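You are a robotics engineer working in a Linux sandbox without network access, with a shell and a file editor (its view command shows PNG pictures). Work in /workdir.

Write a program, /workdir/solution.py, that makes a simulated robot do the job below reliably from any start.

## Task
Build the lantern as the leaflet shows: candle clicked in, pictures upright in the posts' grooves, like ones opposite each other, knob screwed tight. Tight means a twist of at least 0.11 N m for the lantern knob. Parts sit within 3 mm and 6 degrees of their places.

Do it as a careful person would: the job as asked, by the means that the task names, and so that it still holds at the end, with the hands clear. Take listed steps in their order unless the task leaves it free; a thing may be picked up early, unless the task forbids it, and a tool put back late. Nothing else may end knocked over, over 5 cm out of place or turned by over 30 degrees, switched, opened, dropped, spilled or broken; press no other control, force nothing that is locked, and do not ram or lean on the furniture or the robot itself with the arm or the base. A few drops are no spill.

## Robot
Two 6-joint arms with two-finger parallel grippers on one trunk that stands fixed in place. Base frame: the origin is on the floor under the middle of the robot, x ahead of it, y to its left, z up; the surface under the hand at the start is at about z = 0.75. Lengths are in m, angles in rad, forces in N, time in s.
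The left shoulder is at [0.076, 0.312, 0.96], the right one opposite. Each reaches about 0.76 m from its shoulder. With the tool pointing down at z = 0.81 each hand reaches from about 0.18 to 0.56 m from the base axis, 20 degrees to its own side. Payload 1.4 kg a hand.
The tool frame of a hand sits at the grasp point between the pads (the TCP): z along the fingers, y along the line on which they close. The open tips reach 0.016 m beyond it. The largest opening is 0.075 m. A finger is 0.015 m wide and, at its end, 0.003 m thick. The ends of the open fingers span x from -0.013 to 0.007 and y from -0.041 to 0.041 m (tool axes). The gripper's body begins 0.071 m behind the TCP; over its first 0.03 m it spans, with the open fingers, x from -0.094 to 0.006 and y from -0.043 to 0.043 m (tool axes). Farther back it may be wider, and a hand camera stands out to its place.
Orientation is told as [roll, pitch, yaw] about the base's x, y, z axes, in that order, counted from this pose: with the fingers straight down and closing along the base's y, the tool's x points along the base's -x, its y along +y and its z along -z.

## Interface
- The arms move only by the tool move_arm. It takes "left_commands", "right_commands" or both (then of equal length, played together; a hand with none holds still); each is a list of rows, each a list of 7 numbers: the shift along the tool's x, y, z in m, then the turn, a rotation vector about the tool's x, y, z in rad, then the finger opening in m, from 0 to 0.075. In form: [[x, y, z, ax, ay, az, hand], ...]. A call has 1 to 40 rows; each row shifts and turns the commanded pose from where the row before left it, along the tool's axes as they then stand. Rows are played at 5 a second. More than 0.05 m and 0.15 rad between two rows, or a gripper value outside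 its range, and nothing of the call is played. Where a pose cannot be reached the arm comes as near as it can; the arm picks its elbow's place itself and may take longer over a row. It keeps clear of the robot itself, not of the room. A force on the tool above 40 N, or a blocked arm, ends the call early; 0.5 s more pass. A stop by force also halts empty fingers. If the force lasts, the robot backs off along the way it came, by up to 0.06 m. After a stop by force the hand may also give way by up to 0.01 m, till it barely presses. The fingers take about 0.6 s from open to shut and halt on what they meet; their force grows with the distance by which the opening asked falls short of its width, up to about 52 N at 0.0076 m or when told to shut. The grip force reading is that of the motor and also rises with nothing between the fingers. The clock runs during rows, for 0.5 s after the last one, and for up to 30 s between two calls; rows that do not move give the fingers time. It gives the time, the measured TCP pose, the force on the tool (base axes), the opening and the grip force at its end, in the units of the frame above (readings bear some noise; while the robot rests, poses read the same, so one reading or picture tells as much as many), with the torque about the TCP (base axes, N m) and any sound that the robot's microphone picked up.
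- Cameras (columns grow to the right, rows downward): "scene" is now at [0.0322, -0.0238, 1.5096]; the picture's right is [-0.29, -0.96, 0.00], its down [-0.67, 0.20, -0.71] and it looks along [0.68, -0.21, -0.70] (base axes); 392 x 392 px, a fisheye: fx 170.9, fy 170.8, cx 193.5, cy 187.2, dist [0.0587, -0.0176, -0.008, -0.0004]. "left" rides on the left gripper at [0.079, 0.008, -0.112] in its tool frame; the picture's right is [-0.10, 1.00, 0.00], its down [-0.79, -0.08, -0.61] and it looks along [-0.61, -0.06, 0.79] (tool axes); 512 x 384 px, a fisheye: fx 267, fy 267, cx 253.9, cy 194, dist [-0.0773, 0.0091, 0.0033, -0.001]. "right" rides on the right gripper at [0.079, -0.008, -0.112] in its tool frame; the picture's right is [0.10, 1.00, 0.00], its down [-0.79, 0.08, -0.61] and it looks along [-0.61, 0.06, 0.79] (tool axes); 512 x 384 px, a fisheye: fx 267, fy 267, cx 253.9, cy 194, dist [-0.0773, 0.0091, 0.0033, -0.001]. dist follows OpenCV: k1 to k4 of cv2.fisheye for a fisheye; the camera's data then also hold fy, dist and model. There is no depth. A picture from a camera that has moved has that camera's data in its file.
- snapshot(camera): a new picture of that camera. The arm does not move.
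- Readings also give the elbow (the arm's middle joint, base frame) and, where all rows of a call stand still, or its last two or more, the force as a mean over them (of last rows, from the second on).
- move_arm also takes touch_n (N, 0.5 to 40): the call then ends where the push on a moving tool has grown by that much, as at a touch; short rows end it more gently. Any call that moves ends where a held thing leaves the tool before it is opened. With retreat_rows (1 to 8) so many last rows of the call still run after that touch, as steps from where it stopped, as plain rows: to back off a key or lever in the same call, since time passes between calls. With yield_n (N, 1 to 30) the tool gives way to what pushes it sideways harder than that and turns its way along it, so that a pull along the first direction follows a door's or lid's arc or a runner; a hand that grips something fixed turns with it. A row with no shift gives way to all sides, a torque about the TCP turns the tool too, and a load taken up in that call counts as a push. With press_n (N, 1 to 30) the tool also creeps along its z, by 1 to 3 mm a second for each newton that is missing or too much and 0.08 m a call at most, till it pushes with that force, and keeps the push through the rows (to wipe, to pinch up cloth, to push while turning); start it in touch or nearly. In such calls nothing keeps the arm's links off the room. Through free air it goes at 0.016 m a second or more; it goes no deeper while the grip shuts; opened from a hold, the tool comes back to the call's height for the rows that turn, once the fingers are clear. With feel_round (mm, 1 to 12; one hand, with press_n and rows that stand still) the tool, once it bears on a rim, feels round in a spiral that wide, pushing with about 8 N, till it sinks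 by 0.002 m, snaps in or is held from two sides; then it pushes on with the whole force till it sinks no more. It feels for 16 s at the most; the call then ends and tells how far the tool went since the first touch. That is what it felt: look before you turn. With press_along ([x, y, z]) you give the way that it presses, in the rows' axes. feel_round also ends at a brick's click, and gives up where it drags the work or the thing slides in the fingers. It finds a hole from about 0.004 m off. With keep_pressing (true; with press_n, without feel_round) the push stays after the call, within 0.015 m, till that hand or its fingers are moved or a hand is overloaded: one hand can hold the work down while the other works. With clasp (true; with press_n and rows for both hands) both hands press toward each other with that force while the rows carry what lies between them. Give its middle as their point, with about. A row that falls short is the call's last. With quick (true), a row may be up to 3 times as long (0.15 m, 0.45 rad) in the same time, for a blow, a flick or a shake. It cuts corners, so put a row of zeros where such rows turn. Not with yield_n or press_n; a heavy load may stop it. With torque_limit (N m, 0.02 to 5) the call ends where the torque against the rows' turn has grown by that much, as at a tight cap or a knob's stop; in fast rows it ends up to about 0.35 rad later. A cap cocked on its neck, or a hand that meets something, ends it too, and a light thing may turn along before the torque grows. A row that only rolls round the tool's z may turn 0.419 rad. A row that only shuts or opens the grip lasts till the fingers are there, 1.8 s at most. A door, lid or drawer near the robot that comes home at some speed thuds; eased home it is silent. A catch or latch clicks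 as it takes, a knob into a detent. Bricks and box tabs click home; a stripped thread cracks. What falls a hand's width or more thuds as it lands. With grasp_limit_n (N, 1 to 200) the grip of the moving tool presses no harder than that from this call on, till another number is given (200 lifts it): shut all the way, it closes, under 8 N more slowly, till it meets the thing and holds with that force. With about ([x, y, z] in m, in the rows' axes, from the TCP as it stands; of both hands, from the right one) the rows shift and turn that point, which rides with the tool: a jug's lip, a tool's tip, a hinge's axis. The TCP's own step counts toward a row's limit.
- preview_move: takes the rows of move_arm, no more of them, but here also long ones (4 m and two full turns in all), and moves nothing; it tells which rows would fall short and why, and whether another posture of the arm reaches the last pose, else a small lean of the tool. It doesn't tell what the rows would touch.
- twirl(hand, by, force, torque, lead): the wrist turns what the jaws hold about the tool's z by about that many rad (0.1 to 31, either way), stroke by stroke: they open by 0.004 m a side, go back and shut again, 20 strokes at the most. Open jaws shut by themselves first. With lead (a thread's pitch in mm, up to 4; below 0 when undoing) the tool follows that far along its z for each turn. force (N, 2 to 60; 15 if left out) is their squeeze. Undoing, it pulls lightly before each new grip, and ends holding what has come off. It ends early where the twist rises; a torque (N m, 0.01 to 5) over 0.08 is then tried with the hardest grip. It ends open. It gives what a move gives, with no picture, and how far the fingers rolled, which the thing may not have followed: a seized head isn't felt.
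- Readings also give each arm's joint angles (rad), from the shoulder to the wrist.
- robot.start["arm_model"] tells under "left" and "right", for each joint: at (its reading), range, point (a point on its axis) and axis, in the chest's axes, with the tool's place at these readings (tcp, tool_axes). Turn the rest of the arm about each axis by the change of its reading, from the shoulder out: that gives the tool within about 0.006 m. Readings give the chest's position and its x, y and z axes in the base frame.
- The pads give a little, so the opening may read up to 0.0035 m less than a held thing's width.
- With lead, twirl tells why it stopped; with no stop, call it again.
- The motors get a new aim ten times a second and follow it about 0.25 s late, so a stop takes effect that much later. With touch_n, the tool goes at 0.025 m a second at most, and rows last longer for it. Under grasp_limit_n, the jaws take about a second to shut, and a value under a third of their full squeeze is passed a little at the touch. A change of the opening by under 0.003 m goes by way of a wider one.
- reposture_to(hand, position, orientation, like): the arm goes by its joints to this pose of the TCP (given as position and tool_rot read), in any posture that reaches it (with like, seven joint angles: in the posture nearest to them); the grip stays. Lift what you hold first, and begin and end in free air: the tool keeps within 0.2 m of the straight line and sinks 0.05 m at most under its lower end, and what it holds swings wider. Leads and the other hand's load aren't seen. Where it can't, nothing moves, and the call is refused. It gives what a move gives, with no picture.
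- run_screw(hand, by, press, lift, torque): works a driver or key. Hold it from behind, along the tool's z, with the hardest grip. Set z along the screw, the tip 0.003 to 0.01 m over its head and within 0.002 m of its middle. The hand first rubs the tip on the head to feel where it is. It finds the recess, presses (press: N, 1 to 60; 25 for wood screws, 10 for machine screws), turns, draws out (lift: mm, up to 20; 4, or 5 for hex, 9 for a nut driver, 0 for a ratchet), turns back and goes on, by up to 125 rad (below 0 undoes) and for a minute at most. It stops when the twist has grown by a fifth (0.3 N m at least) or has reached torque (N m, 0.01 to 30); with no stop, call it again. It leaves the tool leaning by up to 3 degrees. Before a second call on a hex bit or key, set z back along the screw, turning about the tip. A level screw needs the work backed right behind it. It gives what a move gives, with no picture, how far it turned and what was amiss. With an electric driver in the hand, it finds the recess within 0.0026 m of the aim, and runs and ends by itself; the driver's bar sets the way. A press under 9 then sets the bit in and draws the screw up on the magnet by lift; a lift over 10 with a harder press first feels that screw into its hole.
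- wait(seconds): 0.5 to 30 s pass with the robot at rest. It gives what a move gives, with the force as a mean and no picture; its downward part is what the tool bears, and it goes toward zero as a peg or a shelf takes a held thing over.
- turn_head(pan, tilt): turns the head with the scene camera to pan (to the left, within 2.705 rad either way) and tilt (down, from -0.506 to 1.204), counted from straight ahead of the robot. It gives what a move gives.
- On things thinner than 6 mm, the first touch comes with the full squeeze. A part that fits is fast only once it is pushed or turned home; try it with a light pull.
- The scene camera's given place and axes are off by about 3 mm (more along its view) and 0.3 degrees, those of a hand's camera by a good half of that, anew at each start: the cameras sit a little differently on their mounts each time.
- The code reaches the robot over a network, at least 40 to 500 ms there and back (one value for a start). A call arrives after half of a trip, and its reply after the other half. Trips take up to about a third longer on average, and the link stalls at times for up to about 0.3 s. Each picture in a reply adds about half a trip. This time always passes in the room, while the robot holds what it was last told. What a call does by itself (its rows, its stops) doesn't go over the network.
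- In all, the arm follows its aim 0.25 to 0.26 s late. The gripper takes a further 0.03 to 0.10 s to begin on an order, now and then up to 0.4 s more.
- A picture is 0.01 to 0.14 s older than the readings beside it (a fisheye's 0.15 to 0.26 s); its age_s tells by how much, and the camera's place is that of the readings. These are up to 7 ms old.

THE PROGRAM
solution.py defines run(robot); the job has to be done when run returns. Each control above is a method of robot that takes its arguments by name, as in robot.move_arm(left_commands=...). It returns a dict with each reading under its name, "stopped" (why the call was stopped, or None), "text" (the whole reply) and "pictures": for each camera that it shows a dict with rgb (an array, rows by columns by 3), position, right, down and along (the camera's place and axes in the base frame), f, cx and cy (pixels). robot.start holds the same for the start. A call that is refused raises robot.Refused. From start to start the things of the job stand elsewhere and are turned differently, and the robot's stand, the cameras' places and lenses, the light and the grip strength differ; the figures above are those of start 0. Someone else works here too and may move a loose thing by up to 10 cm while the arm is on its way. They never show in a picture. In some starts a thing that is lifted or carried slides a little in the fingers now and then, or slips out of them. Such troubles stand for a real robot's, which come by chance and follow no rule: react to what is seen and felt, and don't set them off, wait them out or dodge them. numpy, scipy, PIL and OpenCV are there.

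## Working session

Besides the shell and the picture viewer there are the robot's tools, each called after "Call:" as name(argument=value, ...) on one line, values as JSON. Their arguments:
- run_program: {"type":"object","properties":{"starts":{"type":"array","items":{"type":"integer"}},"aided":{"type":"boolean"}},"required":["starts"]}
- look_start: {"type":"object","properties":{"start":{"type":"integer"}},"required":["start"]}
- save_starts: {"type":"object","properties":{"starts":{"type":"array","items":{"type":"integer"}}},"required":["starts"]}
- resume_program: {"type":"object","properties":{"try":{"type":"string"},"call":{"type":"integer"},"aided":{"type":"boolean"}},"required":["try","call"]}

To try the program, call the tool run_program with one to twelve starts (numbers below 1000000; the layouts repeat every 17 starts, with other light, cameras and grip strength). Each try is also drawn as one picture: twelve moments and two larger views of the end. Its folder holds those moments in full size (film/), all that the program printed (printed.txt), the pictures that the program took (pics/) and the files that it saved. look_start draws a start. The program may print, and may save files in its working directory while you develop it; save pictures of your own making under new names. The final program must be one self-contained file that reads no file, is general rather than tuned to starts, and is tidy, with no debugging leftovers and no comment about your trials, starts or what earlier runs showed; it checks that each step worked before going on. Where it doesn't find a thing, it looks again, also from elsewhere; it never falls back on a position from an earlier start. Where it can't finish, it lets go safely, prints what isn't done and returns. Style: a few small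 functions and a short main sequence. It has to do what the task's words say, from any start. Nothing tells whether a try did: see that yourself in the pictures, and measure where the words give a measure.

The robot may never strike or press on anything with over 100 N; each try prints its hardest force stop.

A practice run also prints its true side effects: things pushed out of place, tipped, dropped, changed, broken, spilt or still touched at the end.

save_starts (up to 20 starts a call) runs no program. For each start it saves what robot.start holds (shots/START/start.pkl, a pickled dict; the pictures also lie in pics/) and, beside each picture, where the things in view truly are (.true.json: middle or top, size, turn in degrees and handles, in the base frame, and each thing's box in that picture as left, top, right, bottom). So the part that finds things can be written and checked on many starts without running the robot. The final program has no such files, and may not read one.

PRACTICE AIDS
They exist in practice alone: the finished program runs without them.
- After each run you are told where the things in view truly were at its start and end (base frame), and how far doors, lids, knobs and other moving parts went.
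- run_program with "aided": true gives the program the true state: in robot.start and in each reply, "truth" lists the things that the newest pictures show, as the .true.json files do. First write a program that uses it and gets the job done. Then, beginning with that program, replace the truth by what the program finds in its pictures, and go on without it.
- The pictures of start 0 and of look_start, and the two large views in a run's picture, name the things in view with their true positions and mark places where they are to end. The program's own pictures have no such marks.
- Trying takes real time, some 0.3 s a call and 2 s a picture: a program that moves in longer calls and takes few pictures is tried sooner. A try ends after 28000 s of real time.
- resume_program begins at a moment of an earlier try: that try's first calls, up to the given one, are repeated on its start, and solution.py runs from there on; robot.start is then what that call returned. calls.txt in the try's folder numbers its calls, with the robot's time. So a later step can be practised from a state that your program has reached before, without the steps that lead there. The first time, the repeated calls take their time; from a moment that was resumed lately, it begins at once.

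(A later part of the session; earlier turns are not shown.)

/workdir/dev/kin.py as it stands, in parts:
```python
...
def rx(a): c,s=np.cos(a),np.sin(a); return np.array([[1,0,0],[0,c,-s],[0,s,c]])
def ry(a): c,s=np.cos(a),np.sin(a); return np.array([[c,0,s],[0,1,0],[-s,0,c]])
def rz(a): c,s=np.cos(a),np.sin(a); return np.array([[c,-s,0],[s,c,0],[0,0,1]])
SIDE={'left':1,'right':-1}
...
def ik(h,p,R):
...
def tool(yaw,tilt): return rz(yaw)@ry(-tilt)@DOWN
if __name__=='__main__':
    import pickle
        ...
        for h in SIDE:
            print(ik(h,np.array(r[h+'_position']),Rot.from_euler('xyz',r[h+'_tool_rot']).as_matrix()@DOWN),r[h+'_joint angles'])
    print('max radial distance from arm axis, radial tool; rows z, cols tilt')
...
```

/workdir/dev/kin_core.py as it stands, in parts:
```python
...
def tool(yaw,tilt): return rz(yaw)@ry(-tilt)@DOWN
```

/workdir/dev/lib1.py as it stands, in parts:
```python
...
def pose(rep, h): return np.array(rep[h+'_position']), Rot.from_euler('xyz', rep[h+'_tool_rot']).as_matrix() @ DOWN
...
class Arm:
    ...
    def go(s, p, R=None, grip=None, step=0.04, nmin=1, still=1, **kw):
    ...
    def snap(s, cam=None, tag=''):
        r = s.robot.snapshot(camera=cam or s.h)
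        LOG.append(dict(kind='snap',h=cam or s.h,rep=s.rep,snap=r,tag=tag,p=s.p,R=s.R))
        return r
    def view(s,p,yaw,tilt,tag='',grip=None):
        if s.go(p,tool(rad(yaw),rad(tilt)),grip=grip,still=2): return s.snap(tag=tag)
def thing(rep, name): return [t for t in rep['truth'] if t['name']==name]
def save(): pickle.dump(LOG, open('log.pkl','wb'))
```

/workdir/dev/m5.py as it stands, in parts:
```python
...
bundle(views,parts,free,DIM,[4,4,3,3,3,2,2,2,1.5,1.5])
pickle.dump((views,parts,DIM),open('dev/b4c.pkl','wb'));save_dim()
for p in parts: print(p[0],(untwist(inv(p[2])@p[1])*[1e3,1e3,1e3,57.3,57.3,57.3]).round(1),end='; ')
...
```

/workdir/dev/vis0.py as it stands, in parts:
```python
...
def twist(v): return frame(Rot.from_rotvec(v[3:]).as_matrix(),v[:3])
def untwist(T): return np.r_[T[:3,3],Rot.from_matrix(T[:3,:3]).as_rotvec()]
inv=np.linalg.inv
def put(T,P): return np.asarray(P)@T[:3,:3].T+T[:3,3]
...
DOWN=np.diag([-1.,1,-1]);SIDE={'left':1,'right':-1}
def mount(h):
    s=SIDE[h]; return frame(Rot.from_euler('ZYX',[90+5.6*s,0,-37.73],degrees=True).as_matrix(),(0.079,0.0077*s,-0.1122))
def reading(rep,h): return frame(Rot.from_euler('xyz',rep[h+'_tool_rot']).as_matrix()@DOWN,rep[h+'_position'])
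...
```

```bash
cd /workdir
cat >> dev/kin.py <<'E'
def fk(h,q):
    s=SIDE[h];axes=[];R=rz(-s*q[0]);p=np.array([0.06,0.3*s,0.96]);axes.append((p,np.array([0,0,-s])))
    p=p+R@[0.02,0,0];axes.append((p,R[:,1]));R=R@ry(q[1])
    p=p+R@[0,0,0.264];axes.append((p,R[:,1]));R=R@ry(q[2]-np.pi/2)
    p=p+R@[0.245,0,0.06];axes.append((p,R[:,1]));R=R@ry(q[3]-np.pi/2)
    p=p+R@[0,0,-0.074];axes.append((p,s*R[:,0]));R=R@rx(s*(q[4]-np.pi/2))
    axes.append((p,s*R[:,2]));R=R@rz(s*q[5])@DOWN
    T=np.eye(4);T[:3,:3]=R;T[:3,3]=p+R@[0.044,0,0.1663]
    return T,axes
E
cat > dev/c1.py <<'E'
from vis0 import *
import kin
from scipy.optimize import least_squares
views,parts,D=pickle.load(open('dev/b4c.pkl','rb'))
for h in('right','left'):
    vs=[v for i,v in enumerate(views) if v.h==h and i not in(4,18,27,28,29)]
    Q=[np.array(v.e['rep'][h+'_joint angles'])[[0,1,3,4,5,6]] for v in vs]
    print(np.array([untwist(inv(kin.fk(h,q)[0])@reading(v.e['rep'],h))*1000 for q,v in zip(Q,vs)]).std(0))
    def grav(q):
        T,ax=kin.fk(h,q);ms=[(1.2,(ax[1][0]+ax[2][0])/2),(1.0,(ax[2][0]+ax[3][0])/2),(0.4,ax[3][0]),(0.4,ax[4][0]),(0.8,put(T,[-0.03,0,-0.1]))]
        return np.array([sum(np.cross(c-p,[0,0,-9.8*m])@a for m,c in ms[max(0,min(i-1,4)):]) for i,(p,a) in enumerate(ax)])
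    G=[grav(q) for q in Q]
    B=[np.sign(kin.ik(h,v.e['p'],v.e['R'])-q) for v,q in zip(vs,Q)]
    for mode in range(4):
        def res(x):
            r=[]
            for q,v,g,b in zip(Q,vs,G,B):
                T=kin.fk(h,q+x[:6]+(x[12:18]*g*0.01 if mode>=1 else 0)+(x[18:24]*b*0.1 if mode>=3 else 0))[0];
                if mode>=2: T[:3,3]+=x[24:27]*0.1
                r.append(untwist(inv(T)@v.T@inv(twist(x[6:12]*0.03)@mount(h)))*[2e3,2e3,2e3,400,400,400])
            return np.r_[np.concatenate(r),x[:12]/0.05,x[12:18]/1,x[18:]/0.05]
        o=least_squares(res,np.zeros(27));r=o.fun[:-27].reshape(-1,6)/[2,2,2,400/57.3,400/57.3,400/57.3]
        print(h,mode,'rms',r.std(0).round(2),'off',np.degrees(o.x[:6]).round(2),'mount',(o.x[6:12]*30).round(1),'g',o.x[12:18].round(2),'b',np.degrees(o.x[18:24]*.1).round(2),(o.x[24:]*100).round(1))
E
python3 dev/c1.py
```

```text
[0.2632 0.2741 0.2585 1.3237 1.5226 0.5811]
right 0 rms [3.24 4.76 3.04 0.44 0.32 0.28] off [-0.52  2.21 -2.44  3.26  0.1  -2.41] mount [-2.4  1.6 -0.9  1.1  2.7 -0.2] g [0. 0. 0. 0. 0. 0.] b [0. 0. 0. 0. 0. 0.] [0. 0. 0.]
right 1 rms [2.72 4.57 2.09 0.4  0.52 0.25] off [-0.54  4.02 -3.5   3.66  0.01 -2.45] mount [-1.8  1.5 -0.8  2.3 -1.1 -0.1] g [ 0.   -0.28  0.17  0.95  2.84  0.01] b [0. 0. 0. 0. 0. 0.] [0. 0. 0.]
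right 2 rms [0.64 0.63 0.77 0.18 0.28 0.23] off [-0.05 -1.17  0.85  3.79  0.11 -1.99] mount [-0.5  1.1  1.   1.4 -3.2 -0.1] g [-0.    0.17 -0.27  2.16  1.52 -0.03] b [-0. -0.  0. -0.  0. -0.] [15.9  0.3 -3.7]
right 3 rms [0.41 0.66 0.46 0.19 0.19 0.15] off [-0.06 -1.29  0.71  3.73  0.09 -2.04] mount [-0.9  1.1  0.2  1.4 -2.5 -0.1] g [ 0.    0.18 -0.22  1.45  1.53 -0.01] b [-0.12 -0.12 -0.01 -0.13 -0.09 -0.14] [15.4  0.2 -4.7]
[0.2009 0.2022 0.2011 0.8991 0.8992 0.7011]
left 0 rms [2.19 1.55 1.51 0.21 0.5  0.24] off [ 0.5   0.67 -0.46  1.19  2.39  0.95] mount [ 1.3  3.5 -3.4 -4.1 -1.1 -0.2] g [0. 0. 0. 0. 0. 0.] b [0. 0. 0. 0. 0. 0.] [0. 0. 0.]
left 1 rms [1.35 1.31 0.53 0.31 0.35 0.2 ] off [0.43 1.28 3.09 1.67 2.44 0.9 ] mount [ 1.1  2.7 -1.9 -3.3 -3.  -0.1] g [-0.   -0.1  -1.51  0.57 -0.5  -0.11] b [0. 0. 0. 0. 0. 0.] [0. 0. 0.]
left 2 rms [0.77 0.6  0.51 0.26 0.36 0.2 ] off [ 0.6  -0.01  3.35  1.02  2.4   1.06] mount [ 2.3  1.2 -2.5 -4.6 -2.9 -0.1] g [ 0.    0.   -1.04  0.85  0.87 -0.12] b [-0. -0.  0.  0. -0. -0.] [ 6.6 -1.3  1.3]
left 3 rms [0.77 0.6  0.51 0.26 0.36 0.2 ] off [ 0.6  -0.01  3.32  1.01  2.38  1.05] mount [ 2.3  1.2 -2.5 -4.6 -2.9 -0.1] g [-0.    0.   -1.04  0.85  0.87 -0.12] b [-0.01  0.    0.03 -0.01 -0.02 -0.01] [ 6.6 -1.3  1.3]
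```

```bash
cd /workdir
python3 - <<'E'
s=open('/workdir/dev/kin.py').read()
open('/workdir/dev/kin_core.py','w').write(s[:s.index("if __name__")]+s[s.index('def fk'):])
E
cat > dev/e3.py <<'E'
def run(robot):
    L, R = Arm(robot,'left'), Arm(robot,'right')
    def J(A): return ik(A.h,*pose(A.rep,A.h))
    def show(A,tag=''): print(A.h[0],tag,'t',A.rep['t'],'q-cmd mrad',((J(A)-ik(A.h,A.p,A.R))*1000).round(1),'err',((pose(A.rep,A.h)[0]-A.p)*1000).round(1))
    L.quiet=R.quiet=True
    def goq(A,q,**k):
        T=fk(A.h,q)[0];A.go(T[:3,3],T[:3,:3],**k)
    for A,p,yaw in((R,[0.35,-0.35,1.0],0.),(L,[0.40,0.10,0.98],-0.6)):
        r=robot.reposture_to(hand=A.h,position=p,orientation=[0,-0.5,yaw]);A.rep=r;A.p=np.array(p);A.R=tool(yaw,0.5);show(A,'repost')
        for i in range(3):
            A.rep=robot.wait(seconds=[0.5,2,6][i]);show(A,'wait')
    q0=ik('left',L.p,L.R)
    for k in list(range(1,9))+list(range(7,-9,-1))+[-4,0]:
        goq(L,q0+k*0.004*np.array([1,1,1,2,2,2]),still=1);print(k*4,'dq',((J(L)-q0)*1000).round(1),end=' ');show(L)
    R.rep=L.rep;show(R,'other')
    for d in(0.1,-0.1,0.03,-0.03):
        goq(L,q0+d,still=0);show(L,str(d));L.rep=robot.wait(seconds=0.5);show(L,'w');L.rep=robot.wait(seconds=3);show(L,'w')
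        goq(L,q0,still=0,nmin=8);show(L,'slow back');L.rep=robot.wait(seconds=1);show(L,'w')
    R.rep=L.rep;show(R,'other')
    goq(R,ik('right',R.p,R.R));show(R,'zero')
    L.rep=R.rep;show(L,'other')
    print(robot.preview_move(left_commands=[[0,0,0.01,0,0,0,0.075]]))
    print(robot.preview_move(left_commands=[[0,0,0.4,0,0,0,0.075]]))
    save()
E
cat dev/kin_core.py dev/lib1.py dev/e3.py > solution.py
```

```text
(no output)
```

Call:
run_program(starts=[1])

```text
start 1: the program ran to its end; ended at 92 s after 57 calls; force stops 0; side effects: none; picture: runs/005_start1/film.png
truly, at the start (base frame, m): lantern base middle [0.355, -0.03, 0.765], turned 79.0 degrees; lantern post middle [0.308, 0.148, 0.819], turned -91.0 degrees; lantern post middle [0.36, 0.147, 0.819], turned 89.0 degrees; lantern post middle [0.412, 0.146, 0.819], turned -1.0 degrees; lantern post middle [0.464, 0.145, 0.819], turned 179.0 degrees; blossom panel middle [0.308, 0.273, 0.806], turned -91.0 degrees; fish panel middle [0.36, 0.272, 0.806], turned -91.0 degrees; blossom panel middle [0.464, 0.27, 0.806], turned -91.0 degrees; fish panel middle [0.412, 0.271, 0.806], turned -91.0 degrees; top frame middle [0.318, -0.254, 0.798], turned -167.0 degrees; large roof middle [0.474, -0.22, 0.772], turned -90.0 degrees; small roof middle [0.474, -0.37, 0.769], turned -90.0 degrees; plastic candle middle [0.231, 0.179, 0.776], turned -180.0 degrees; lantern knob middle [0.262, -0.362, 0.773], turned -116.0 degrees; lantern parts rack middle [0.409, 0.231, 0.76], turned -91.0 degrees; lantern parts tray middle [0.4, -0.28, 0.755], turned -90.0 degrees
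truly, at the end (base frame, m): lantern base middle [0.355, -0.03, 0.765], turned 79.0 degrees; lantern post middle [0.308, 0.148, 0.819], turned -91.0 degrees; lantern post middle [0.36, 0.147, 0.819], turned 89.0 degrees; lantern post middle [0.412, 0.146, 0.819], turned -1.0 degrees; lantern post middle [0.464, 0.145, 0.819], turned 179.0 degrees; blossom panel middle [0.308, 0.273, 0.806], turned -91.0 degrees; fish panel middle [0.36, 0.272, 0.806], turned -91.0 degrees; blossom panel middle [0.464, 0.27, 0.806], turned -91.0 degrees; fish panel middle [0.412, 0.271, 0.806], turned -91.0 degrees; top frame middle [0.318, -0.254, 0.798], turned -167.0 degrees; large roof middle [0.474, -0.22, 0.772], turned -90.0 degrees; small roof middle [0.474, -0.37, 0.769], turned -90.0 degrees; plastic candle middle [0.231, 0.179, 0.776], turned -180.0 degrees; lantern knob middle [0.262, -0.362, 0.773], turned -116.0 degrees; lantern parts tray middle [0.4, -0.28, 0.755], turned -90.0 degrees; lantern parts rack middle [0.409, 0.231, 0.76], turned -91.0 degrees
.4 -17.3 -49.6 -52.3 -55.4] l  t 48.8 q-cmd mrad [ 6.4 22.6 14.7 14.4 11.7  8.6] err [ -5.4   1.7 -15.6]
-16 dq [-20.   -7.7 -17.4 -45.  -45.2 -47.8] l  t 49.9 q-cmd mrad [ -4.    8.3  -1.4 -13.  -13.2 -15.8] err [ 3.2 -1.6 -1.5]
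0 dq [ -8.7  -8.  -11.8 -10.2 -15.  -17.6] l  t 51.0 q-cmd mrad [ -8.7  -8.  -11.8 -10.2 -15.  -17.6] err [ 5.2 -1.   7.8]
r other t 51.0 q-cmd mrad [-2.1  7.4 -3.   9.7  7.1  7.4] err [-1.6 -1.2 -1.8]
l 0.1 t 52.2 q-cmd mrad [ -7.7 -17.9  -5.1 -13.6 -20.  -18.4] err [ 4.6 -3.1  7.1]
l w t 53.4 q-cmd mrad [ -8.  -16.1  -6.3  -9.8 -13.5 -11.9] err [ 4.6 -2.   6.8]
l w t 57.0 q-cmd mrad [ -7.7 -16.9  -4.  -11.3 -13.4 -11.6] err [ 4.3 -1.9  6.5]
l slow back t 59.3 q-cmd mrad [ 7.5 24.3 11.5 16.7 12.3 12.2] err [ -6.3   2.  -13.9]
l w t 61.1 q-cmd mrad [ 6.6 24.8  9.5 17.4  7.4 10.5] err [ -6.2   1.5 -13.5]
l -0.1 t 62.4 q-cmd mrad [ 8.7 12.2 14.7 21.3 23.7 19.2] err [ -5.3   1.7 -13.8]
l w t 63.5 q-cmd mrad [ 8.5 12.7 12.1 17.6 13.5 10.5] err [ -4.7   0.1 -12.4]
l w t 67.2 q-cmd mrad [ 8.  11.7 12.2 16.4 13.6 11.2] err [ -4.5   0.2 -11.9]
l slow back t 69.4 q-cmd mrad [ -8.3 -13.7 -12.4 -11.9 -15.5 -16.9] err [ 5.4 -1.4 10.3]
l w t 71.1 q-cmd mrad [ -7.3 -15.   -9.5 -12.7 -11.8 -10.8] err [ 4.9 -1.2  9.9]
l 0.03 t 71.9 q-cmd mrad [ -9.1  -2.6 -20.4 -12.6 -17.9 -18.4] err [ 7.7 -3.2  8.1]
l w t 73.0 q-cmd mrad [ -8.7  -1.2 -19.7  -9.  -12.7 -14.6] err [ 7.1 -2.2  7.1]
l w t 76.7 q-cmd mrad [ -8.3  -1.2 -18.3  -9.4 -12.4 -14.2] err [ 6.8 -2.2  6.7]
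l slow back t 79.1 q-cmd mrad [ 9.1 24.9 11.4 18.  13.8 10.8] err [ -6.7   1.9 -14.2]
l w t 80.8 q-cmd mrad [ 8.5 23.7 11.7 16.  12.5  8.6] err [ -6.3   1.8 -13.7]
l -0.03 t 81.6 q-cmd mrad [ 4.9 15.8 22.2 15.  14.2 12.4] err [ -7.    3.6 -15.1]
l w t 82.8 q-cmd mrad [ 5.5 13.2 20.8  9.3 12.   7.4] err [ -5.8   2.5 -13.1]
l w t 86.4 q-cmd mrad [ 5.3 12.4 20.4  8.3 12.8  9.1] err [ -5.5   2.5 -12.6]
l slow back t 88.7 q-cmd mrad [ -8.6 -16.   -9.5  -9.7 -13.3 -10.4] err [ 4.4 -0.6 10. ]
l w t 90.3 q-cmd mrad [ -7.5 -16.4  -8.1 -10.8 -10.8  -9.5] err [ 4.3 -0.6  9.8]
r other t 90.3 q-cmd mrad [-1.2  5.  -0.5  7.7  6.3  6.6] err [-1.7 -0.8 -1.8]
r zero t 91.3 q-cmd mrad [-1.2  5.  -0.5  7.7  6.3  6.6] err [-1.7 -0.8 -1.8]
l other t 91.3 q-cmd mrad [ -8.1 -16.4  -7.8 -10.9 -13.   -9.9] err [ 4.2 -0.7  9.7]
{'stopped': None, 'text': 'every row is in reach', 'every row is in reach': '', 'pictures': {}}
{'stopped': None, 'text': 'every row is in reach', 'every row is in reach': '', 'pictures': {}}
```

```bash
cd /workdir; head -42 runs/005*/printed.txt | cut -c1-170 | tr -s ' '
```

```text
r repost t 1.4 q-cmd mrad [ 0.8 10.8 -13.4 29.1 17.6 40.2] err [-3.8 -0.2 -0.8]
r wait t 2.6 q-cmd mrad [ 0.2 10.3 -10.2 11.3 10.8 11.5] err [-0.3 -1.2 -0.4]
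r wait t 5.3 q-cmd mrad [ 0.1 9.5 -8.8 10.7 10.7 11.4] err [-0.5 -1.2 -0.6]
r wait t 11.9 q-cmd mrad [-0.7 10.7 -9.2 12.3 8.7 10.4] err [-0.7 -1.1 -0.9]
l repost t 13.0 q-cmd mrad [ 2.5 19.3 -15.9 55.8 9.1 49.1] err [-8.6 3.1 -5.9]
l wait t 14.1 q-cmd mrad [ 4.3 19.2 -16.4 16.7 8.9 13.8] err [-0.1 -0.9 -3.1]
l wait t 16.8 q-cmd mrad [ 4.2 18.6 -15.7 16.6 8.8 13.7] err [-0.2 -0.8 -3.1]
l wait t 23.4 q-cmd mrad [ 4. 17.6 -13.7 15.6 8.7 13.5] err [-0.4 -0.6 -3.3]
4 dq [ 5.4 18.2 -8.3 14.6 8.7 12.8] l t 24.4 q-cmd mrad [ 1.4 14.2 -12.3 6.6 0.7 4.8] err [ 1.1 -1.4 -1.8]
8 dq [ 7.9 17.8 -4.2 14.8 11.2 13.2] l t 25.5 q-cmd mrad [ -0.1 9.8 -12.2 -1.2 -4.8 -2.8] err [ 2.6 -2.3 0.4]
12 dq [ 8. 18.4 -2.9 15.7 14.4 13.2] l t 26.6 q-cmd mrad [ -4. 6.4 -14.9 -8.3 -9.6 -10.8] err [ 5.2 -2.6 3. ]
16 dq [ 9.4 18.8 3.9 24.3 20.6 23.9] l t 27.6 q-cmd mrad [ -6.6 2.8 -12.1 -7.7 -11.4 -8.1] err [ 4.7 -1.6 3.3]
20 dq [12.7 18.9 11.3 26.6 27.5 26.7] l t 28.7 q-cmd mrad [ -7.3 -1.1 -8.7 -13.4 -12.5 -13.3] err [ 5.3 -1.7 3.9]
24 dq [16.1 18.5 14.5 36.5 37.6 38.6] l t 29.8 q-cmd mrad [ -7.9 -5.5 -9.5 -11.5 -10.4 -9.4] err [ 5.3 -1.2 5.5]
28 dq [19.4 20. 18.7 42.8 42.3 41.5] l t 30.9 q-cmd mrad [ -8.6 -8. -9.3 -13.2 -13.7 -14.5] err [ 5.6 -1.5 6.4]
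32 dq [26.1 20.4 23.5 51.6 54.8 55.8] l t 31.9 q-cmd mrad [ -5.9 -11.6 -8.5 -12.4 -9.2 -8.2] err [ 5. -1.9 7.2]
28 dq [25.4 19.5 25.6 53.4 53.7 53.2] l t 33.0 q-cmd mrad [-2.6 -8.5 -2.4 -2.6 -2.3 -2.8] err [ 1.5 -0. 3.9]
24 dq [24.4 20.1 24.9 53.5 53.4 52.4] l t 34.1 q-cmd mrad [ 0.4 -3.9 0.9 5.5 5.4 4.4] err [-1. 1.3 0.8]
20 dq [19.9 19.9 24.5 53.2 47.1 51.9] l t 35.1 q-cmd mrad [-0.1 -0.1 4.5 13.2 7.1 11.9] err [-3.3 2.8 -2.1]
16 dq [19.5 19.4 24.2 39.9 43.1 43.4] l t 36.2 q-cmd mrad [ 3.5 3.4 8.2 7.9 11.1 11.4] err [-3.4 2.1 -4.2]
12 dq [19.7 17.7 25.4 33.5 35.5 33.6] l t 37.2 q-cmd mrad [ 7.7 5.7 13.4 9.5 11.5 9.6] err [-5.5 1.6 -6.8]
8 dq [15.9 16.9 25.6 28.3 26.6 32.1] l t 38.3 q-cmd mrad [ 7.9 8.9 17.6 12.3 10.6 16.1] err [-7.3 2. -9.6]
4 dq [ 9.9 19.1 17.7 23.5 15.4 17.7] l t 39.3 q-cmd mrad [ 5.9 15.1 13.7 15.5 7.4 9.7] err [ -6.7 2.2 -11. ]
0 dq [ 8.1 17.7 17.9 14.8 12. 11.9] l t 40.4 q-cmd mrad [ 8.1 17.7 17.9 14.8 12. 11.9] err [ -7.5 2.4 -13.4]
-4 dq [ 3.4 16. 16.2 3.6 3.1 -0. ] l t 41.5 q-cmd mrad [ 7.4 20. 20.2 11.6 11.1 8. ] err [ -7.1 2.4 -15. ]
-8 dq [-0.2 13.5 11.3 -1.6 -2.4 -2.8] l t 42.6 q-cmd mrad [ 7.8 21.5 19.3 14.4 13.6 13.2] err [ -7.3 2.6 -15.6]
-12 dq [ -5.2 12.4 0.2 -7.5 -13.4 -16.2] l t 43.6 q-cmd mrad [ 6.8 24.4 12.2 16.5 10.6 7.8] err [ -6. 1.9 -14.7]
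-16 dq [-10.5 5.5 -1.1 -19.8 -21.2 -19. ] l t 44.6 q-cmd mrad [ 5.5 21.5 14.9 12.2 10.8 13. ] err [ -5.5 2. -14.4]
-20 dq [-11.4 3.7 -2.9 -25.8 -25. -30.6] l t 45.7 q-cmd mrad [ 8.6 23.7 17.1 14.2 15. 9.4] err [ -6.4 2. -16.3]
-24 dq [-18. 0.3 -7.6 -34.7 -35.1 -35.2] l t 46.7 q-cmd mrad [ 6. 24.3 16.4 13.3 12.9 12.8] err [ -5.6 2.1 -16.4]
-28 dq [-24.4 -0.5 -18.2 -36.9 -47.7 -45.7] l t 47.8 q-cmd mrad [ 3.6 27.5 9.8 19.1 8.3 10.3] err [ -5.1 2.1 -16. ]
-32 dq [-25.6 -9.4 -17.3 -49.6 -52.3 -55.4] l t 48.8 q-cmd mrad [ 6.4 22.6 14.7 14.4 11.7 8.6] err [ -5.4 1.7 -15.6]
-16 dq [-20. -7.7 -17.4 -45. -45.2 -47.8] l t 49.9 q-cmd mrad [ -4. 8.3 -1.4 -13. -13.2 -15.8] err [ 3.2 -1.6 -1.5]
0 dq [ -8.7 -8. -11.8 -10.2 -15. -17.6] l t 51.0 q-cmd mrad [ -8.7 -8. -11.8 -10.2 -15. -17.6] err [ 5.2 -1. 7.8]
r other t 51.0 q-cmd mrad [-2.1 7.4 -3. 9.7 7.1 7.4] err [-1.6 -1.2 -1.8]
l 0.1 t 52.2 q-cmd mrad [ -7.7 -17.9 -5.1 -13.6 -20. -18.4] err [ 4.6 -3.1 7.1]
l w t 53.4 q-cmd mrad [ -8. -16.1 -6.3 -9.8 -13.5 -11.9] err [ 4.6 -2. 6.8]
l w t 57.0 q-cmd mrad [ -7.7 -16.9 -4. -11.3 -13.4 -11.6] err [ 4.3 -1.9 6.5]
l slow back t 59.3 q-cmd mrad [ 7.5 24.3 11.5 16.7 12.3 12.2] err [ -6.3 2. -13.9]
l w t 61.1 q-cmd mrad [ 6.6 24.8 9.5 17.4 7.4 10.5] err [ -6.2 1.5 -13.5]
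l -0.1 t 62.4 q-cmd mrad [ 8.7 12.2 14.7 21.3 23.7 19.2] err [ -5.3 1.7 -13.8]
l w t 63.5 q-cmd mrad [ 8.5 12.7 12.1 17.6 13.5 10.5] err [ -4.7 0.1 -12.4]
```

```bash
cd /workdir; cat > dev/c2.py <<'E'
from vis0 import *
import kin
log=pickle.load(open('runs/005_start1/log.pkl','rb'))
A=[];B=[];N=[]
for n,e in enumerate(log):
    if e['h']!='left': continue
    r=e['rep'];q=np.array(r['left_joint angles'])[[0,1,3,4,5,6]];qc=kin.ik('left',e['p'],e['R'])
    T,ax=kin.fk('left',q);J=np.array([np.r_[np.cross(a,T[:3,3]-p),a] for p,a in ax])
    tau=J@np.r_[r['left_wrist_force'],r['left_torque']];A.append(q-qc);B.append(tau);N.append(untwist(inv(T)@reading(r,'left'))*1000)
    if n<26: print(((q-qc)*1000).round(0),(q*1000).astype(int),tau.round(2))
A,B=np.array(A),np.array(B)
print([np.polyfit(A[:,i],B[:,i],1).round(2) for i in range(6)],np.std(N,0),np.mean(N,0))
E
python3 dev/c2.py | tr -s ' '
```

```text
[ 1. 15. -12. 7. 1. 5.] [ 529 194 1660 815 1543 -54] [-0.23 -0.16 -1.06 -0.82 0.06 0.01]
[ -1. 11. -13. -1. -5. -3.] [ 531 194 1663 815 1545 -54] [-0.15 -0.57 -1.35 -0.91 0.05 -0.05]
[ -4. 7. -15. -9. -10. -9.] [ 532 194 1665 815 1548 -52] [-0.28 -0.43 -1.11 -0.78 0.1 -0.09]
[ -8. 3. -12. -6. -11. -9.] [ 532 194 1672 826 1555 -44] [ 0.1 -0.07 -0.31 -0.25 -0.08 -0.03]
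[ -8. -1. -9. -14. -12. -13.] [ 536 194 1679 826 1562 -40] [-0.7 -0.48 -0.78 -0.46 0.29 -0.14]
[ -9. -5. -11. -10. -11. -9.] [ 539 194 1681 838 1571 -28] [-0.06 -0.46 -0.74 -0.41 0.01 -0.01]
[ -9. -9. -8. -13. -14. -13.] [ 543 194 1688 843 1576 -24] [-0.41 -0.43 -0.76 -0.46 0.15 -0.1 ]
[ -6. -13. -7. -14. -8. -9.] [ 550 194 1693 850 1590 -12] [-0.26 -0.23 -0.22 -0.1 0.11 -0.09]
[-2. -9. -3. -3. -2. -1.] [ 550 194 1693 853 1588 -12] [-0.1 -0.12 0.17 0.25 0.05 -0.04]
[ 0. -5. 1. 5. 5. 5.] [ 548 194 1693 853 1587 -14] [-0.2 0.3 0.44 0.2 0.05 0.04]
[ 1. -1. 5. 13. 9. 13.] [ 545 194 1693 853 1583 -14] [-0.09 0.35 0.49 0.28 0.07 -0. ]
[ 5. 3. 9. 8. 14. 12.] [ 545 194 1693 840 1580 -23] [ 0.16 0.29 0.31 0.13 -0.06 0.09]
[ 7. 7. 13. 10. 11. 10.] [ 543 194 1693 834 1569 -33] [ 0.57 0.6 0.39 0.02 -0.25 0.13]
[ 7. 11. 15. 15. 9. 16.] [ 539 194 1691 831 1559 -35] [ 0.19 0.85 1.23 0.64 -0.08 0.1 ]
[ 6. 15. 14. 14. 6. 8.] [ 534 194 1686 822 1548 -51] [-0.32 0.91 1.13 0.53 0.15 0.04]
[ 8. 17. 18. 15. 12. 13.] [ 532 192 1686 815 1546 -54] [ 0.54 0.97 1.2 0.52 -0.22 0.15]
[ 7. 21. 18. 13. 12. 9.] [ 527 192 1682 805 1538 -66] [ 0.4 0.67 0.56 0.16 -0.13 0.1 ]
[ 8. 21. 17. 15. 13. 13.] [ 524 188 1677 799 1531 -70] [ 0.28 0.97 0.78 0.15 -0.09 0.08]
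[ 6. 25. 11. 18. 10. 9.] [ 518 188 1667 794 1520 -82] [ 0.12 0.64 0.51 0.13 -0.05 0.07]
[ 5. 23. 13. 12. 11. 12.] [ 513 182 1665 780 1513 -87] [ 0.19 0.81 0.74 0.24 -0.05 0.08]
[ 9. 23. 17. 13. 16. 9.] [ 513 178 1665 773 1510 -98] [ 0.18 1.17 1.06 0.33 -0.05 0.09]
[ 6. 25. 14. 16. 13. 14.] [ 506 176 1658 768 1499 -101] [ 0.18 0.87 0.83 0.27 -0.03 0.06]
[ 3. 28. 11. 17. 9. 11.] [ 499 175 1651 761 1487 -112] [ 0. 0.48 0.05 -0.2 0.02 0.06]
[ 7. 23. 15. 14. 14. 9.] [ 499 166 1651 750 1484 -122] [ 0.2 0.75 0.64 0.19 -0.04 0.06]
[ -4. 7. -1. -14. -13. -16.] [ 504 166 1651 754 1489 -115] [-0.02 0.38 -0.05 -0.3 -0.03 -0.07]
[ -9. -7. -13. -9. -14. -17.] [ 515 168 1655 791 1520 -84] [-0.31 -0.33 -0.52 -0.34 0.13 -0.12]
[array([33.18, -0.01]), array([32.91, -0. ]), array([49.37, -0.05]), array([16.8, -0.1]), array([-5.87, 0.01]), array([6.61, 0. ])] [0.2854 0.2215 0.2414 0.9099 1.16 0.9676] [-0.0242 0.0294 -0.0953 -0.0351 -0.1611 0.0858]
```

```bash
cd /workdir
cat > dev/e4.py <<'E'
def run(robot):
    L, R = Arm(robot,'left'), Arm(robot,'right'); L.quiet=R.quiet=True
    for A in (L,R):
        s=SIDE[A.h];A.go([0.16,0.60*s,1.0],tool(1.2*s,0.3))
    robot.turn_head(pan=-0.15,tilt=1.0)
    r=L.snap('scene');th=list(r['truth'])
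    rack=thing(r,'lantern parts rack')[0]['centre'];tray=thing(r,'lantern parts tray')[0]['centre']
    L.view([rack[0]-0.10,rack[1]-0.04,0.98],-25,20,'s');L.view([rack[0]-0.04,rack[1]-0.07,0.96],-75,15,'s')
    L.go([0.25,0.40,1.0],tool(0.3,0.3))
    R.view([tray[0]-0.08,tray[1]+0.05,0.98],15,20,'s');R.view([tray[0]-0.06,tray[1]+0.16,0.96],70,15,'s')
    save()
E
cat dev/kin_core.py dev/lib1.py dev/e4.py > solution.py
```

```text
(no output)
```

Call:
run_program(starts=[0,2,3,4], aided=true)

```text
start 0: the program crashed; ended at 8 s after 4 calls; force stops 0; side effects: none; picture: runs/006_start0/film.png
truly, at the start (base frame, m): lantern base middle [0.566, -0.003, 0.765], turned 171.0 degrees; lantern post middle [0.445, 0.135, 0.819], turned -90.0 degrees; lantern post middle [0.497, 0.135, 0.819], turned 90.0 degrees; lantern post middle [0.549, 0.135, 0.819], turned 0.0 degrees; lantern post middle [0.601, 0.135, 0.819], turned -180.0 degrees; blossom panel middle [0.443, 0.26, 0.806], turned -90.0 degrees; fish panel middle [0.495, 0.26, 0.806], turned -90.0 degrees; blossom panel middle [0.599, 0.26, 0.806], turned -90.0 degrees; fish panel middle [0.547, 0.26, 0.806], turned -90.0 degrees; top frame middle [0.439, -0.24, 0.798], turned -3.0 degrees; large roof middle [0.611, -0.202, 0.772], turned -94.0 degrees; small roof middle [0.57, -0.335, 0.769], turned -93.0 degrees; plastic candle middle [0.365, 0.174, 0.776], turned -104.0 degrees; lantern knob middle [0.476, -0.388, 0.773], turned 86.0 degrees; lantern parts tray middle [0.533, -0.257, 0.755], turned -94.0 degrees; lantern parts rack middle [0.545, 0.22, 0.76], turned -90.0 degrees
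truly, at the end (base frame, m): lantern base middle [0.566, -0.003, 0.765], turned 171.0 degrees; lantern post middle [0.445, 0.135, 0.819], turned -90.0 degrees; lantern post middle [0.497, 0.135, 0.819], turned 90.0 degrees; lantern post middle [0.549, 0.135, 0.819], turned 0.0 degrees; lantern post middle [0.601, 0.135, 0.819], turned -180.0 degrees; blossom panel middle [0.443, 0.26, 0.806], turned -90.0 degrees; fish panel middle [0.495, 0.26, 0.806], turned -90.0 degrees; blossom panel middle [0.599, 0.26, 0.806], turned -90.0 degrees; fish panel middle [0.547, 0.26, 0.806], turned -90.0 degrees; top frame middle [0.439, -0.24, 0.798], turned -3.0 degrees; large roof middle [0.611, -0.202, 0.772], turned -94.0 degrees; small roof middle [0.57, -0.335, 0.769], turned -93.0 degrees; plastic candle middle [0.365, 0.174, 0.776], turned -104.0 degrees; lantern knob middle [0.476, -0.388, 0.773], turned 86.0 degrees; red plug middle [0.43, -0.518, 0.756], turned 90.0 degrees; yellow plug middle [0.472, -0.533, 0.756], turned 90.0 degrees
Traceback (most recent call last):
  File "solution.py", line 86, in run
    rack=thing(r,'lantern parts rack')[0]['centre'];tray=thing(r,'lantern parts tray')[0]['centre']
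         ~~~~~~~~~~~~~~~~~~~~~~~~~~~~~^^^
IndexError: list index out of range

start 2: the program crashed; ended at 7 s after 4 calls; force stops 0; side effects: none; picture: runs/006_start2/film.png
truly, at the start (base frame, m): lantern base middle [0.346, -0.16, 0.765], turned 27.0 degrees; lantern post middle [0.34, 0.003, 0.819], turned -93.0 degrees; lantern post middle [0.392, 0.0, 0.819], turned 87.0 degrees; lantern post middle [0.444, -0.003, 0.819], turned -3.0 degrees; lantern post middle [0.496, -0.006, 0.819], turned 177.0 degrees; blossom panel middle [0.346, 0.128, 0.806], turned -93.0 degrees; fish panel middle [0.398, 0.125, 0.806], turned -93.0 degrees; blossom panel middle [0.502, 0.119, 0.806], turned -93.0 degrees; fish panel middle [0.45, 0.122, 0.806], turned -93.0 degrees; top frame middle [0.369, -0.399, 0.798], turned -80.0 degrees; large roof middle [0.524, -0.37, 0.772], turned -90.0 degrees; small roof middle [0.524, -0.52, 0.769], turned -90.0 degrees; plastic candle middle [0.515, -0.116, 0.776], turned 95.0 degrees; lantern knob middle [0.268, -0.343, 0.769], turned -109.0 degrees; lantern parts tray middle [0.45, -0.43, 0.755], turned -90.0 degrees; lantern parts rack middle [0.445, 0.082, 0.76], turned -93.0 degrees
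truly, at the end (base frame, m): lantern base middle [0.346, -0.16, 0.765], turned 27.0 degrees; lantern post middle [0.34, 0.003, 0.819], turned -93.0 degrees; lantern post middle [0.392, 0.0, 0.819], turned 87.0 degrees; lantern post middle [0.444, -0.003, 0.819], turned -3.0 degrees; lantern post middle [0.496, -0.006, 0.819], turned 177.0 degrees; blossom panel middle [0.346, 0.128, 0.806], turned -93.0 degrees; fish panel middle [0.398, 0.125, 0.806], turned -93.0 degrees; blossom panel middle [0.502, 0.119, 0.806], turned -93.0 degrees; fish panel middle [0.45, 0.122, 0.806], turned -93.0 degrees; top frame middle [0.369, -0.399, 0.798], turned -80.0 degrees; large roof middle [0.524, -0.37, 0.772], turned -90.0 degrees; small roof middle [0.524, -0.52, 0.769], turned -90.0 degrees; plastic candle middle [0.515, -0.116, 0.776], turned 95.0 degrees; lantern knob middle [0.268, -0.343, 0.769], turned -109.0 degrees; red plug middle [0.33, -0.668, 0.756], turned 90.0 degrees; yellow plug middle [0.372, -0.683, 0.756], turned 90.0 degrees
Traceback (most recent call last):
  File "solution.py", line 86, in run
    rack=thing(r,'lantern parts rack')[0]['centre'];tray=thing(r,'lantern parts tray')[0]['centre']
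         ~~~~~~~~~~~~~~~~~~~~~~~~~~~~~^^^
IndexError: list index out of range

start 3: the program crashed; ended at 8 s after 4 calls; force stops 0; side effects: none; picture: runs/006_start3/film.png
truly, at the start (base frame, m): lantern base middle [0.404, -0.109, 0.765], turned 64.0 degrees; lantern post middle [0.383, 0.041, 0.819], turned -92.0 degrees; lantern post middle [0.436, 0.039, 0.819], turned 88.0 degrees; lantern post middle [0.487, 0.038, 0.819], turned -2.0 degrees; lantern post middle [0.539, 0.036, 0.819], turned 178.0 degrees; blossom panel middle [0.386, 0.166, 0.806], turned -92.0 degrees; fish panel middle [0.438, 0.164, 0.806], turned -92.0 degrees; blossom panel middle [0.542, 0.161, 0.806], turned -92.0 degrees; fish panel middle [0.49, 0.162, 0.806], turned -92.0 degrees; top frame middle [0.399, -0.306, 0.798], turned -89.0 degrees; large roof middle [0.56, -0.31, 0.772], turned -89.0 degrees; small roof middle [0.564, -0.46, 0.769], turned -89.0 degrees; plastic candle middle [0.493, 0.253, 0.779], turned 76.0 degrees; lantern knob middle [0.38, -0.51, 0.773], turned 59.0 degrees; lantern parts tray middle [0.488, -0.372, 0.755], turned -89.0 degrees; lantern parts rack middle [0.486, 0.123, 0.76], turned -92.0 degrees
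truly, at the end (base frame, m): lantern base middle [0.404, -0.109, 0.765], turned 64.0 degrees; lantern post middle [0.383, 0.041, 0.819], turned -92.0 degrees; lantern post middle [0.436, 0.039, 0.819], turned 88.0 degrees; lantern post middle [0.487, 0.038, 0.819], turned -2.0 degrees; lantern post middle [0.539, 0.036, 0.819], turned 178.0 degrees; blossom panel middle [0.386, 0.166, 0.806], turned -92.0 degrees; fish panel middle [0.438, 0.164, 0.806], turned -92.0 degrees; blossom panel middle [0.542, 0.161, 0.806], turned -92.0 degrees; fish panel middle [0.49, 0.162, 0.806], turned -92.0 degrees; top frame middle [0.399, -0.306, 0.798], turned -89.0 degrees; large roof middle [0.56, -0.31, 0.772], turned -89.0 degrees; small roof middle [0.564, -0.46, 0.769], turned -89.0 degrees; plastic candle middle [0.493, 0.253, 0.779], turned 76.0 degrees; lantern knob middle [0.38, -0.51, 0.773], turned 59.0 degrees; red plug middle [0.38, -0.618, 0.756], turned 90.0 degrees; yellow plug middle [0.422, -0.633, 0.756], turned 90.0 degrees
Traceback (most recent call last):
  File "solution.py", line 86, in run
    rack=thing(r,'lantern parts rack')[0]['centre'];tray=thing(r,'lantern parts tray')[0]['centre']
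         ~~~~~~~~~~~~~~~~~~~~~~~~~~~~~^^^
IndexError: list index out of range

start 4: the program crashed; ended at 8 s after 4 calls; force stops 0; side effects: none; picture: runs/006_start4/film.png
truly, at the start (base frame, m): lantern base middle [0.448, -0.022, 0.765], turned -85.0 degrees; lantern post middle [0.317, 0.141, 0.819], turned -83.0 degrees; lantern post middle [0.368, 0.147, 0.819], turned 97.0 degrees; lantern post middle [0.42, 0.153, 0.819], turned 7.0 degrees; lantern post middle [0.471, 0.16, 0.819], turned -173.0 degrees; blossom panel middle [0.3, 0.265, 0.806], turned -83.0 degrees; fish panel middle [0.352, 0.271, 0.806], turned -83.0 degrees; blossom panel middle [0.455, 0.283, 0.806], turned -83.0 degrees; fish panel middle [0.403, 0.277, 0.806], turned -83.0 degrees; top frame middle [0.318, -0.198, 0.798], turned -91.0 degrees; large roof middle [0.479, -0.209, 0.772], turned -91.0 degrees; small roof middle [0.424, -0.361, 0.769], turned 79.0 degrees; plastic candle middle [0.334, -0.061, 0.776], turned 29.0 degrees; lantern knob middle [0.227, -0.063, 0.769], turned 10.0 degrees; lantern parts tray middle [0.404, -0.268, 0.755], turned -91.0 degrees; lantern parts rack middle [0.406, 0.237, 0.76], turned -83.0 degrees
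truly, at the end (base frame, m): lantern base middle [0.448, -0.022, 0.765], turned -85.0 degrees; lantern post middle [0.317, 0.141, 0.819], turned -83.0 degrees; lantern post middle [0.368, 0.147, 0.819], turned 97.0 degrees; lantern post middle [0.42, 0.153, 0.819], turned 7.0 degrees; lantern post middle [0.471, 0.16, 0.819], turned -173.0 degrees; blossom panel middle [0.3, 0.265, 0.806], turned -83.0 degrees; fish panel middle [0.352, 0.271, 0.806], turned -83.0 degrees; blossom panel middle [0.455, 0.283, 0.806], turned -83.0 degrees; fish panel middle [0.403, 0.277, 0.806], turned -83.0 degrees; top frame middle [0.318, -0.198, 0.798], turned -91.0 degrees; large roof middle [0.479, -0.209, 0.772], turned -91.0 degrees; small roof middle [0.424, -0.361, 0.769], turned 79.0 degrees; plastic candle middle [0.334, -0.061, 0.776], turned 29.0 degrees; lantern knob middle [0.227, -0.063, 0.769], turned 10.0 degrees; red plug middle [0.28, -0.518, 0.756], turned 90.0 degrees; yellow plug middle [0.322, -0.533, 0.756], turned 90.0 degrees
Traceback (most recent call last):
  File "solution.py", line 86, in run
    rack=thing(r,'lantern parts rack')[0]['centre'];tray=thing(r,'lantern parts tray')[0]['centre']
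         ~~~~~~~~~~~~~~~~~~~~~~~~~~~~~^^^
IndexError: list index out of range
```

```bash
cd /workdir; ls runs; cat runs/00[6-9]*/printed.txt | cut -c1-250
```

```text
002_start1
003_start1
004_start1
005_start1
006_start0
006_start2
006_start3
006_start4
Traceback (most recent call last):
  File "solution.py", line 86, in run
    rack=thing(r,'lantern parts rack')[0]['centre'];tray=thing(r,'lantern parts tray')[0]['centre']
         ~~~~~~~~~~~~~~~~~~~~~~~~~~~~~^^^
IndexError: list index out of range
Traceback (most recent call last):
  File "solution.py", line 86, in run
    rack=thing(r,'lantern parts rack')[0]['centre'];tray=thing(r,'lantern parts tray')[0]['centre']
         ~~~~~~~~~~~~~~~~~~~~~~~~~~~~~^^^
IndexError: list index out of range
Traceback (most recent call last):
  File "solution.py", line 86, in run
    rack=thing(r,'lantern parts rack')[0]['centre'];tray=thing(r,'lantern parts tray')[0]['centre']
         ~~~~~~~~~~~~~~~~~~~~~~~~~~~~~^^^
IndexError: list index out of range
Traceback (most recent call last):
  File "solution.py", line 86, in run
    rack=thing(r,'lantern parts rack')[0]['centre'];tray=thing(r,'lantern parts tray')[0]['centre']
         ~~~~~~~~~~~~~~~~~~~~~~~~~~~~~^^^
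IndexError: list index out of range
```

```bash
cd /workdir; python3 - <<'E'
s=open('dev/e4.py').read()
s=s.replace("rack=thing(r,'lantern parts rack')[0]['centre'];tray=thing(r,'lantern parts tray')[0]['centre']","rack=np.mean([t['centre'] for t in thing(r,'lantern post')],0)+[0.022,0.085,0];tray=rack+[0,-0.5,0]")
open('dev/e4.py','w').write(s)
E
cat dev/kin_core.py dev/lib1.py dev/e4.py > solution.py; rm -rf runs/006*
```

```text
(no output)
```

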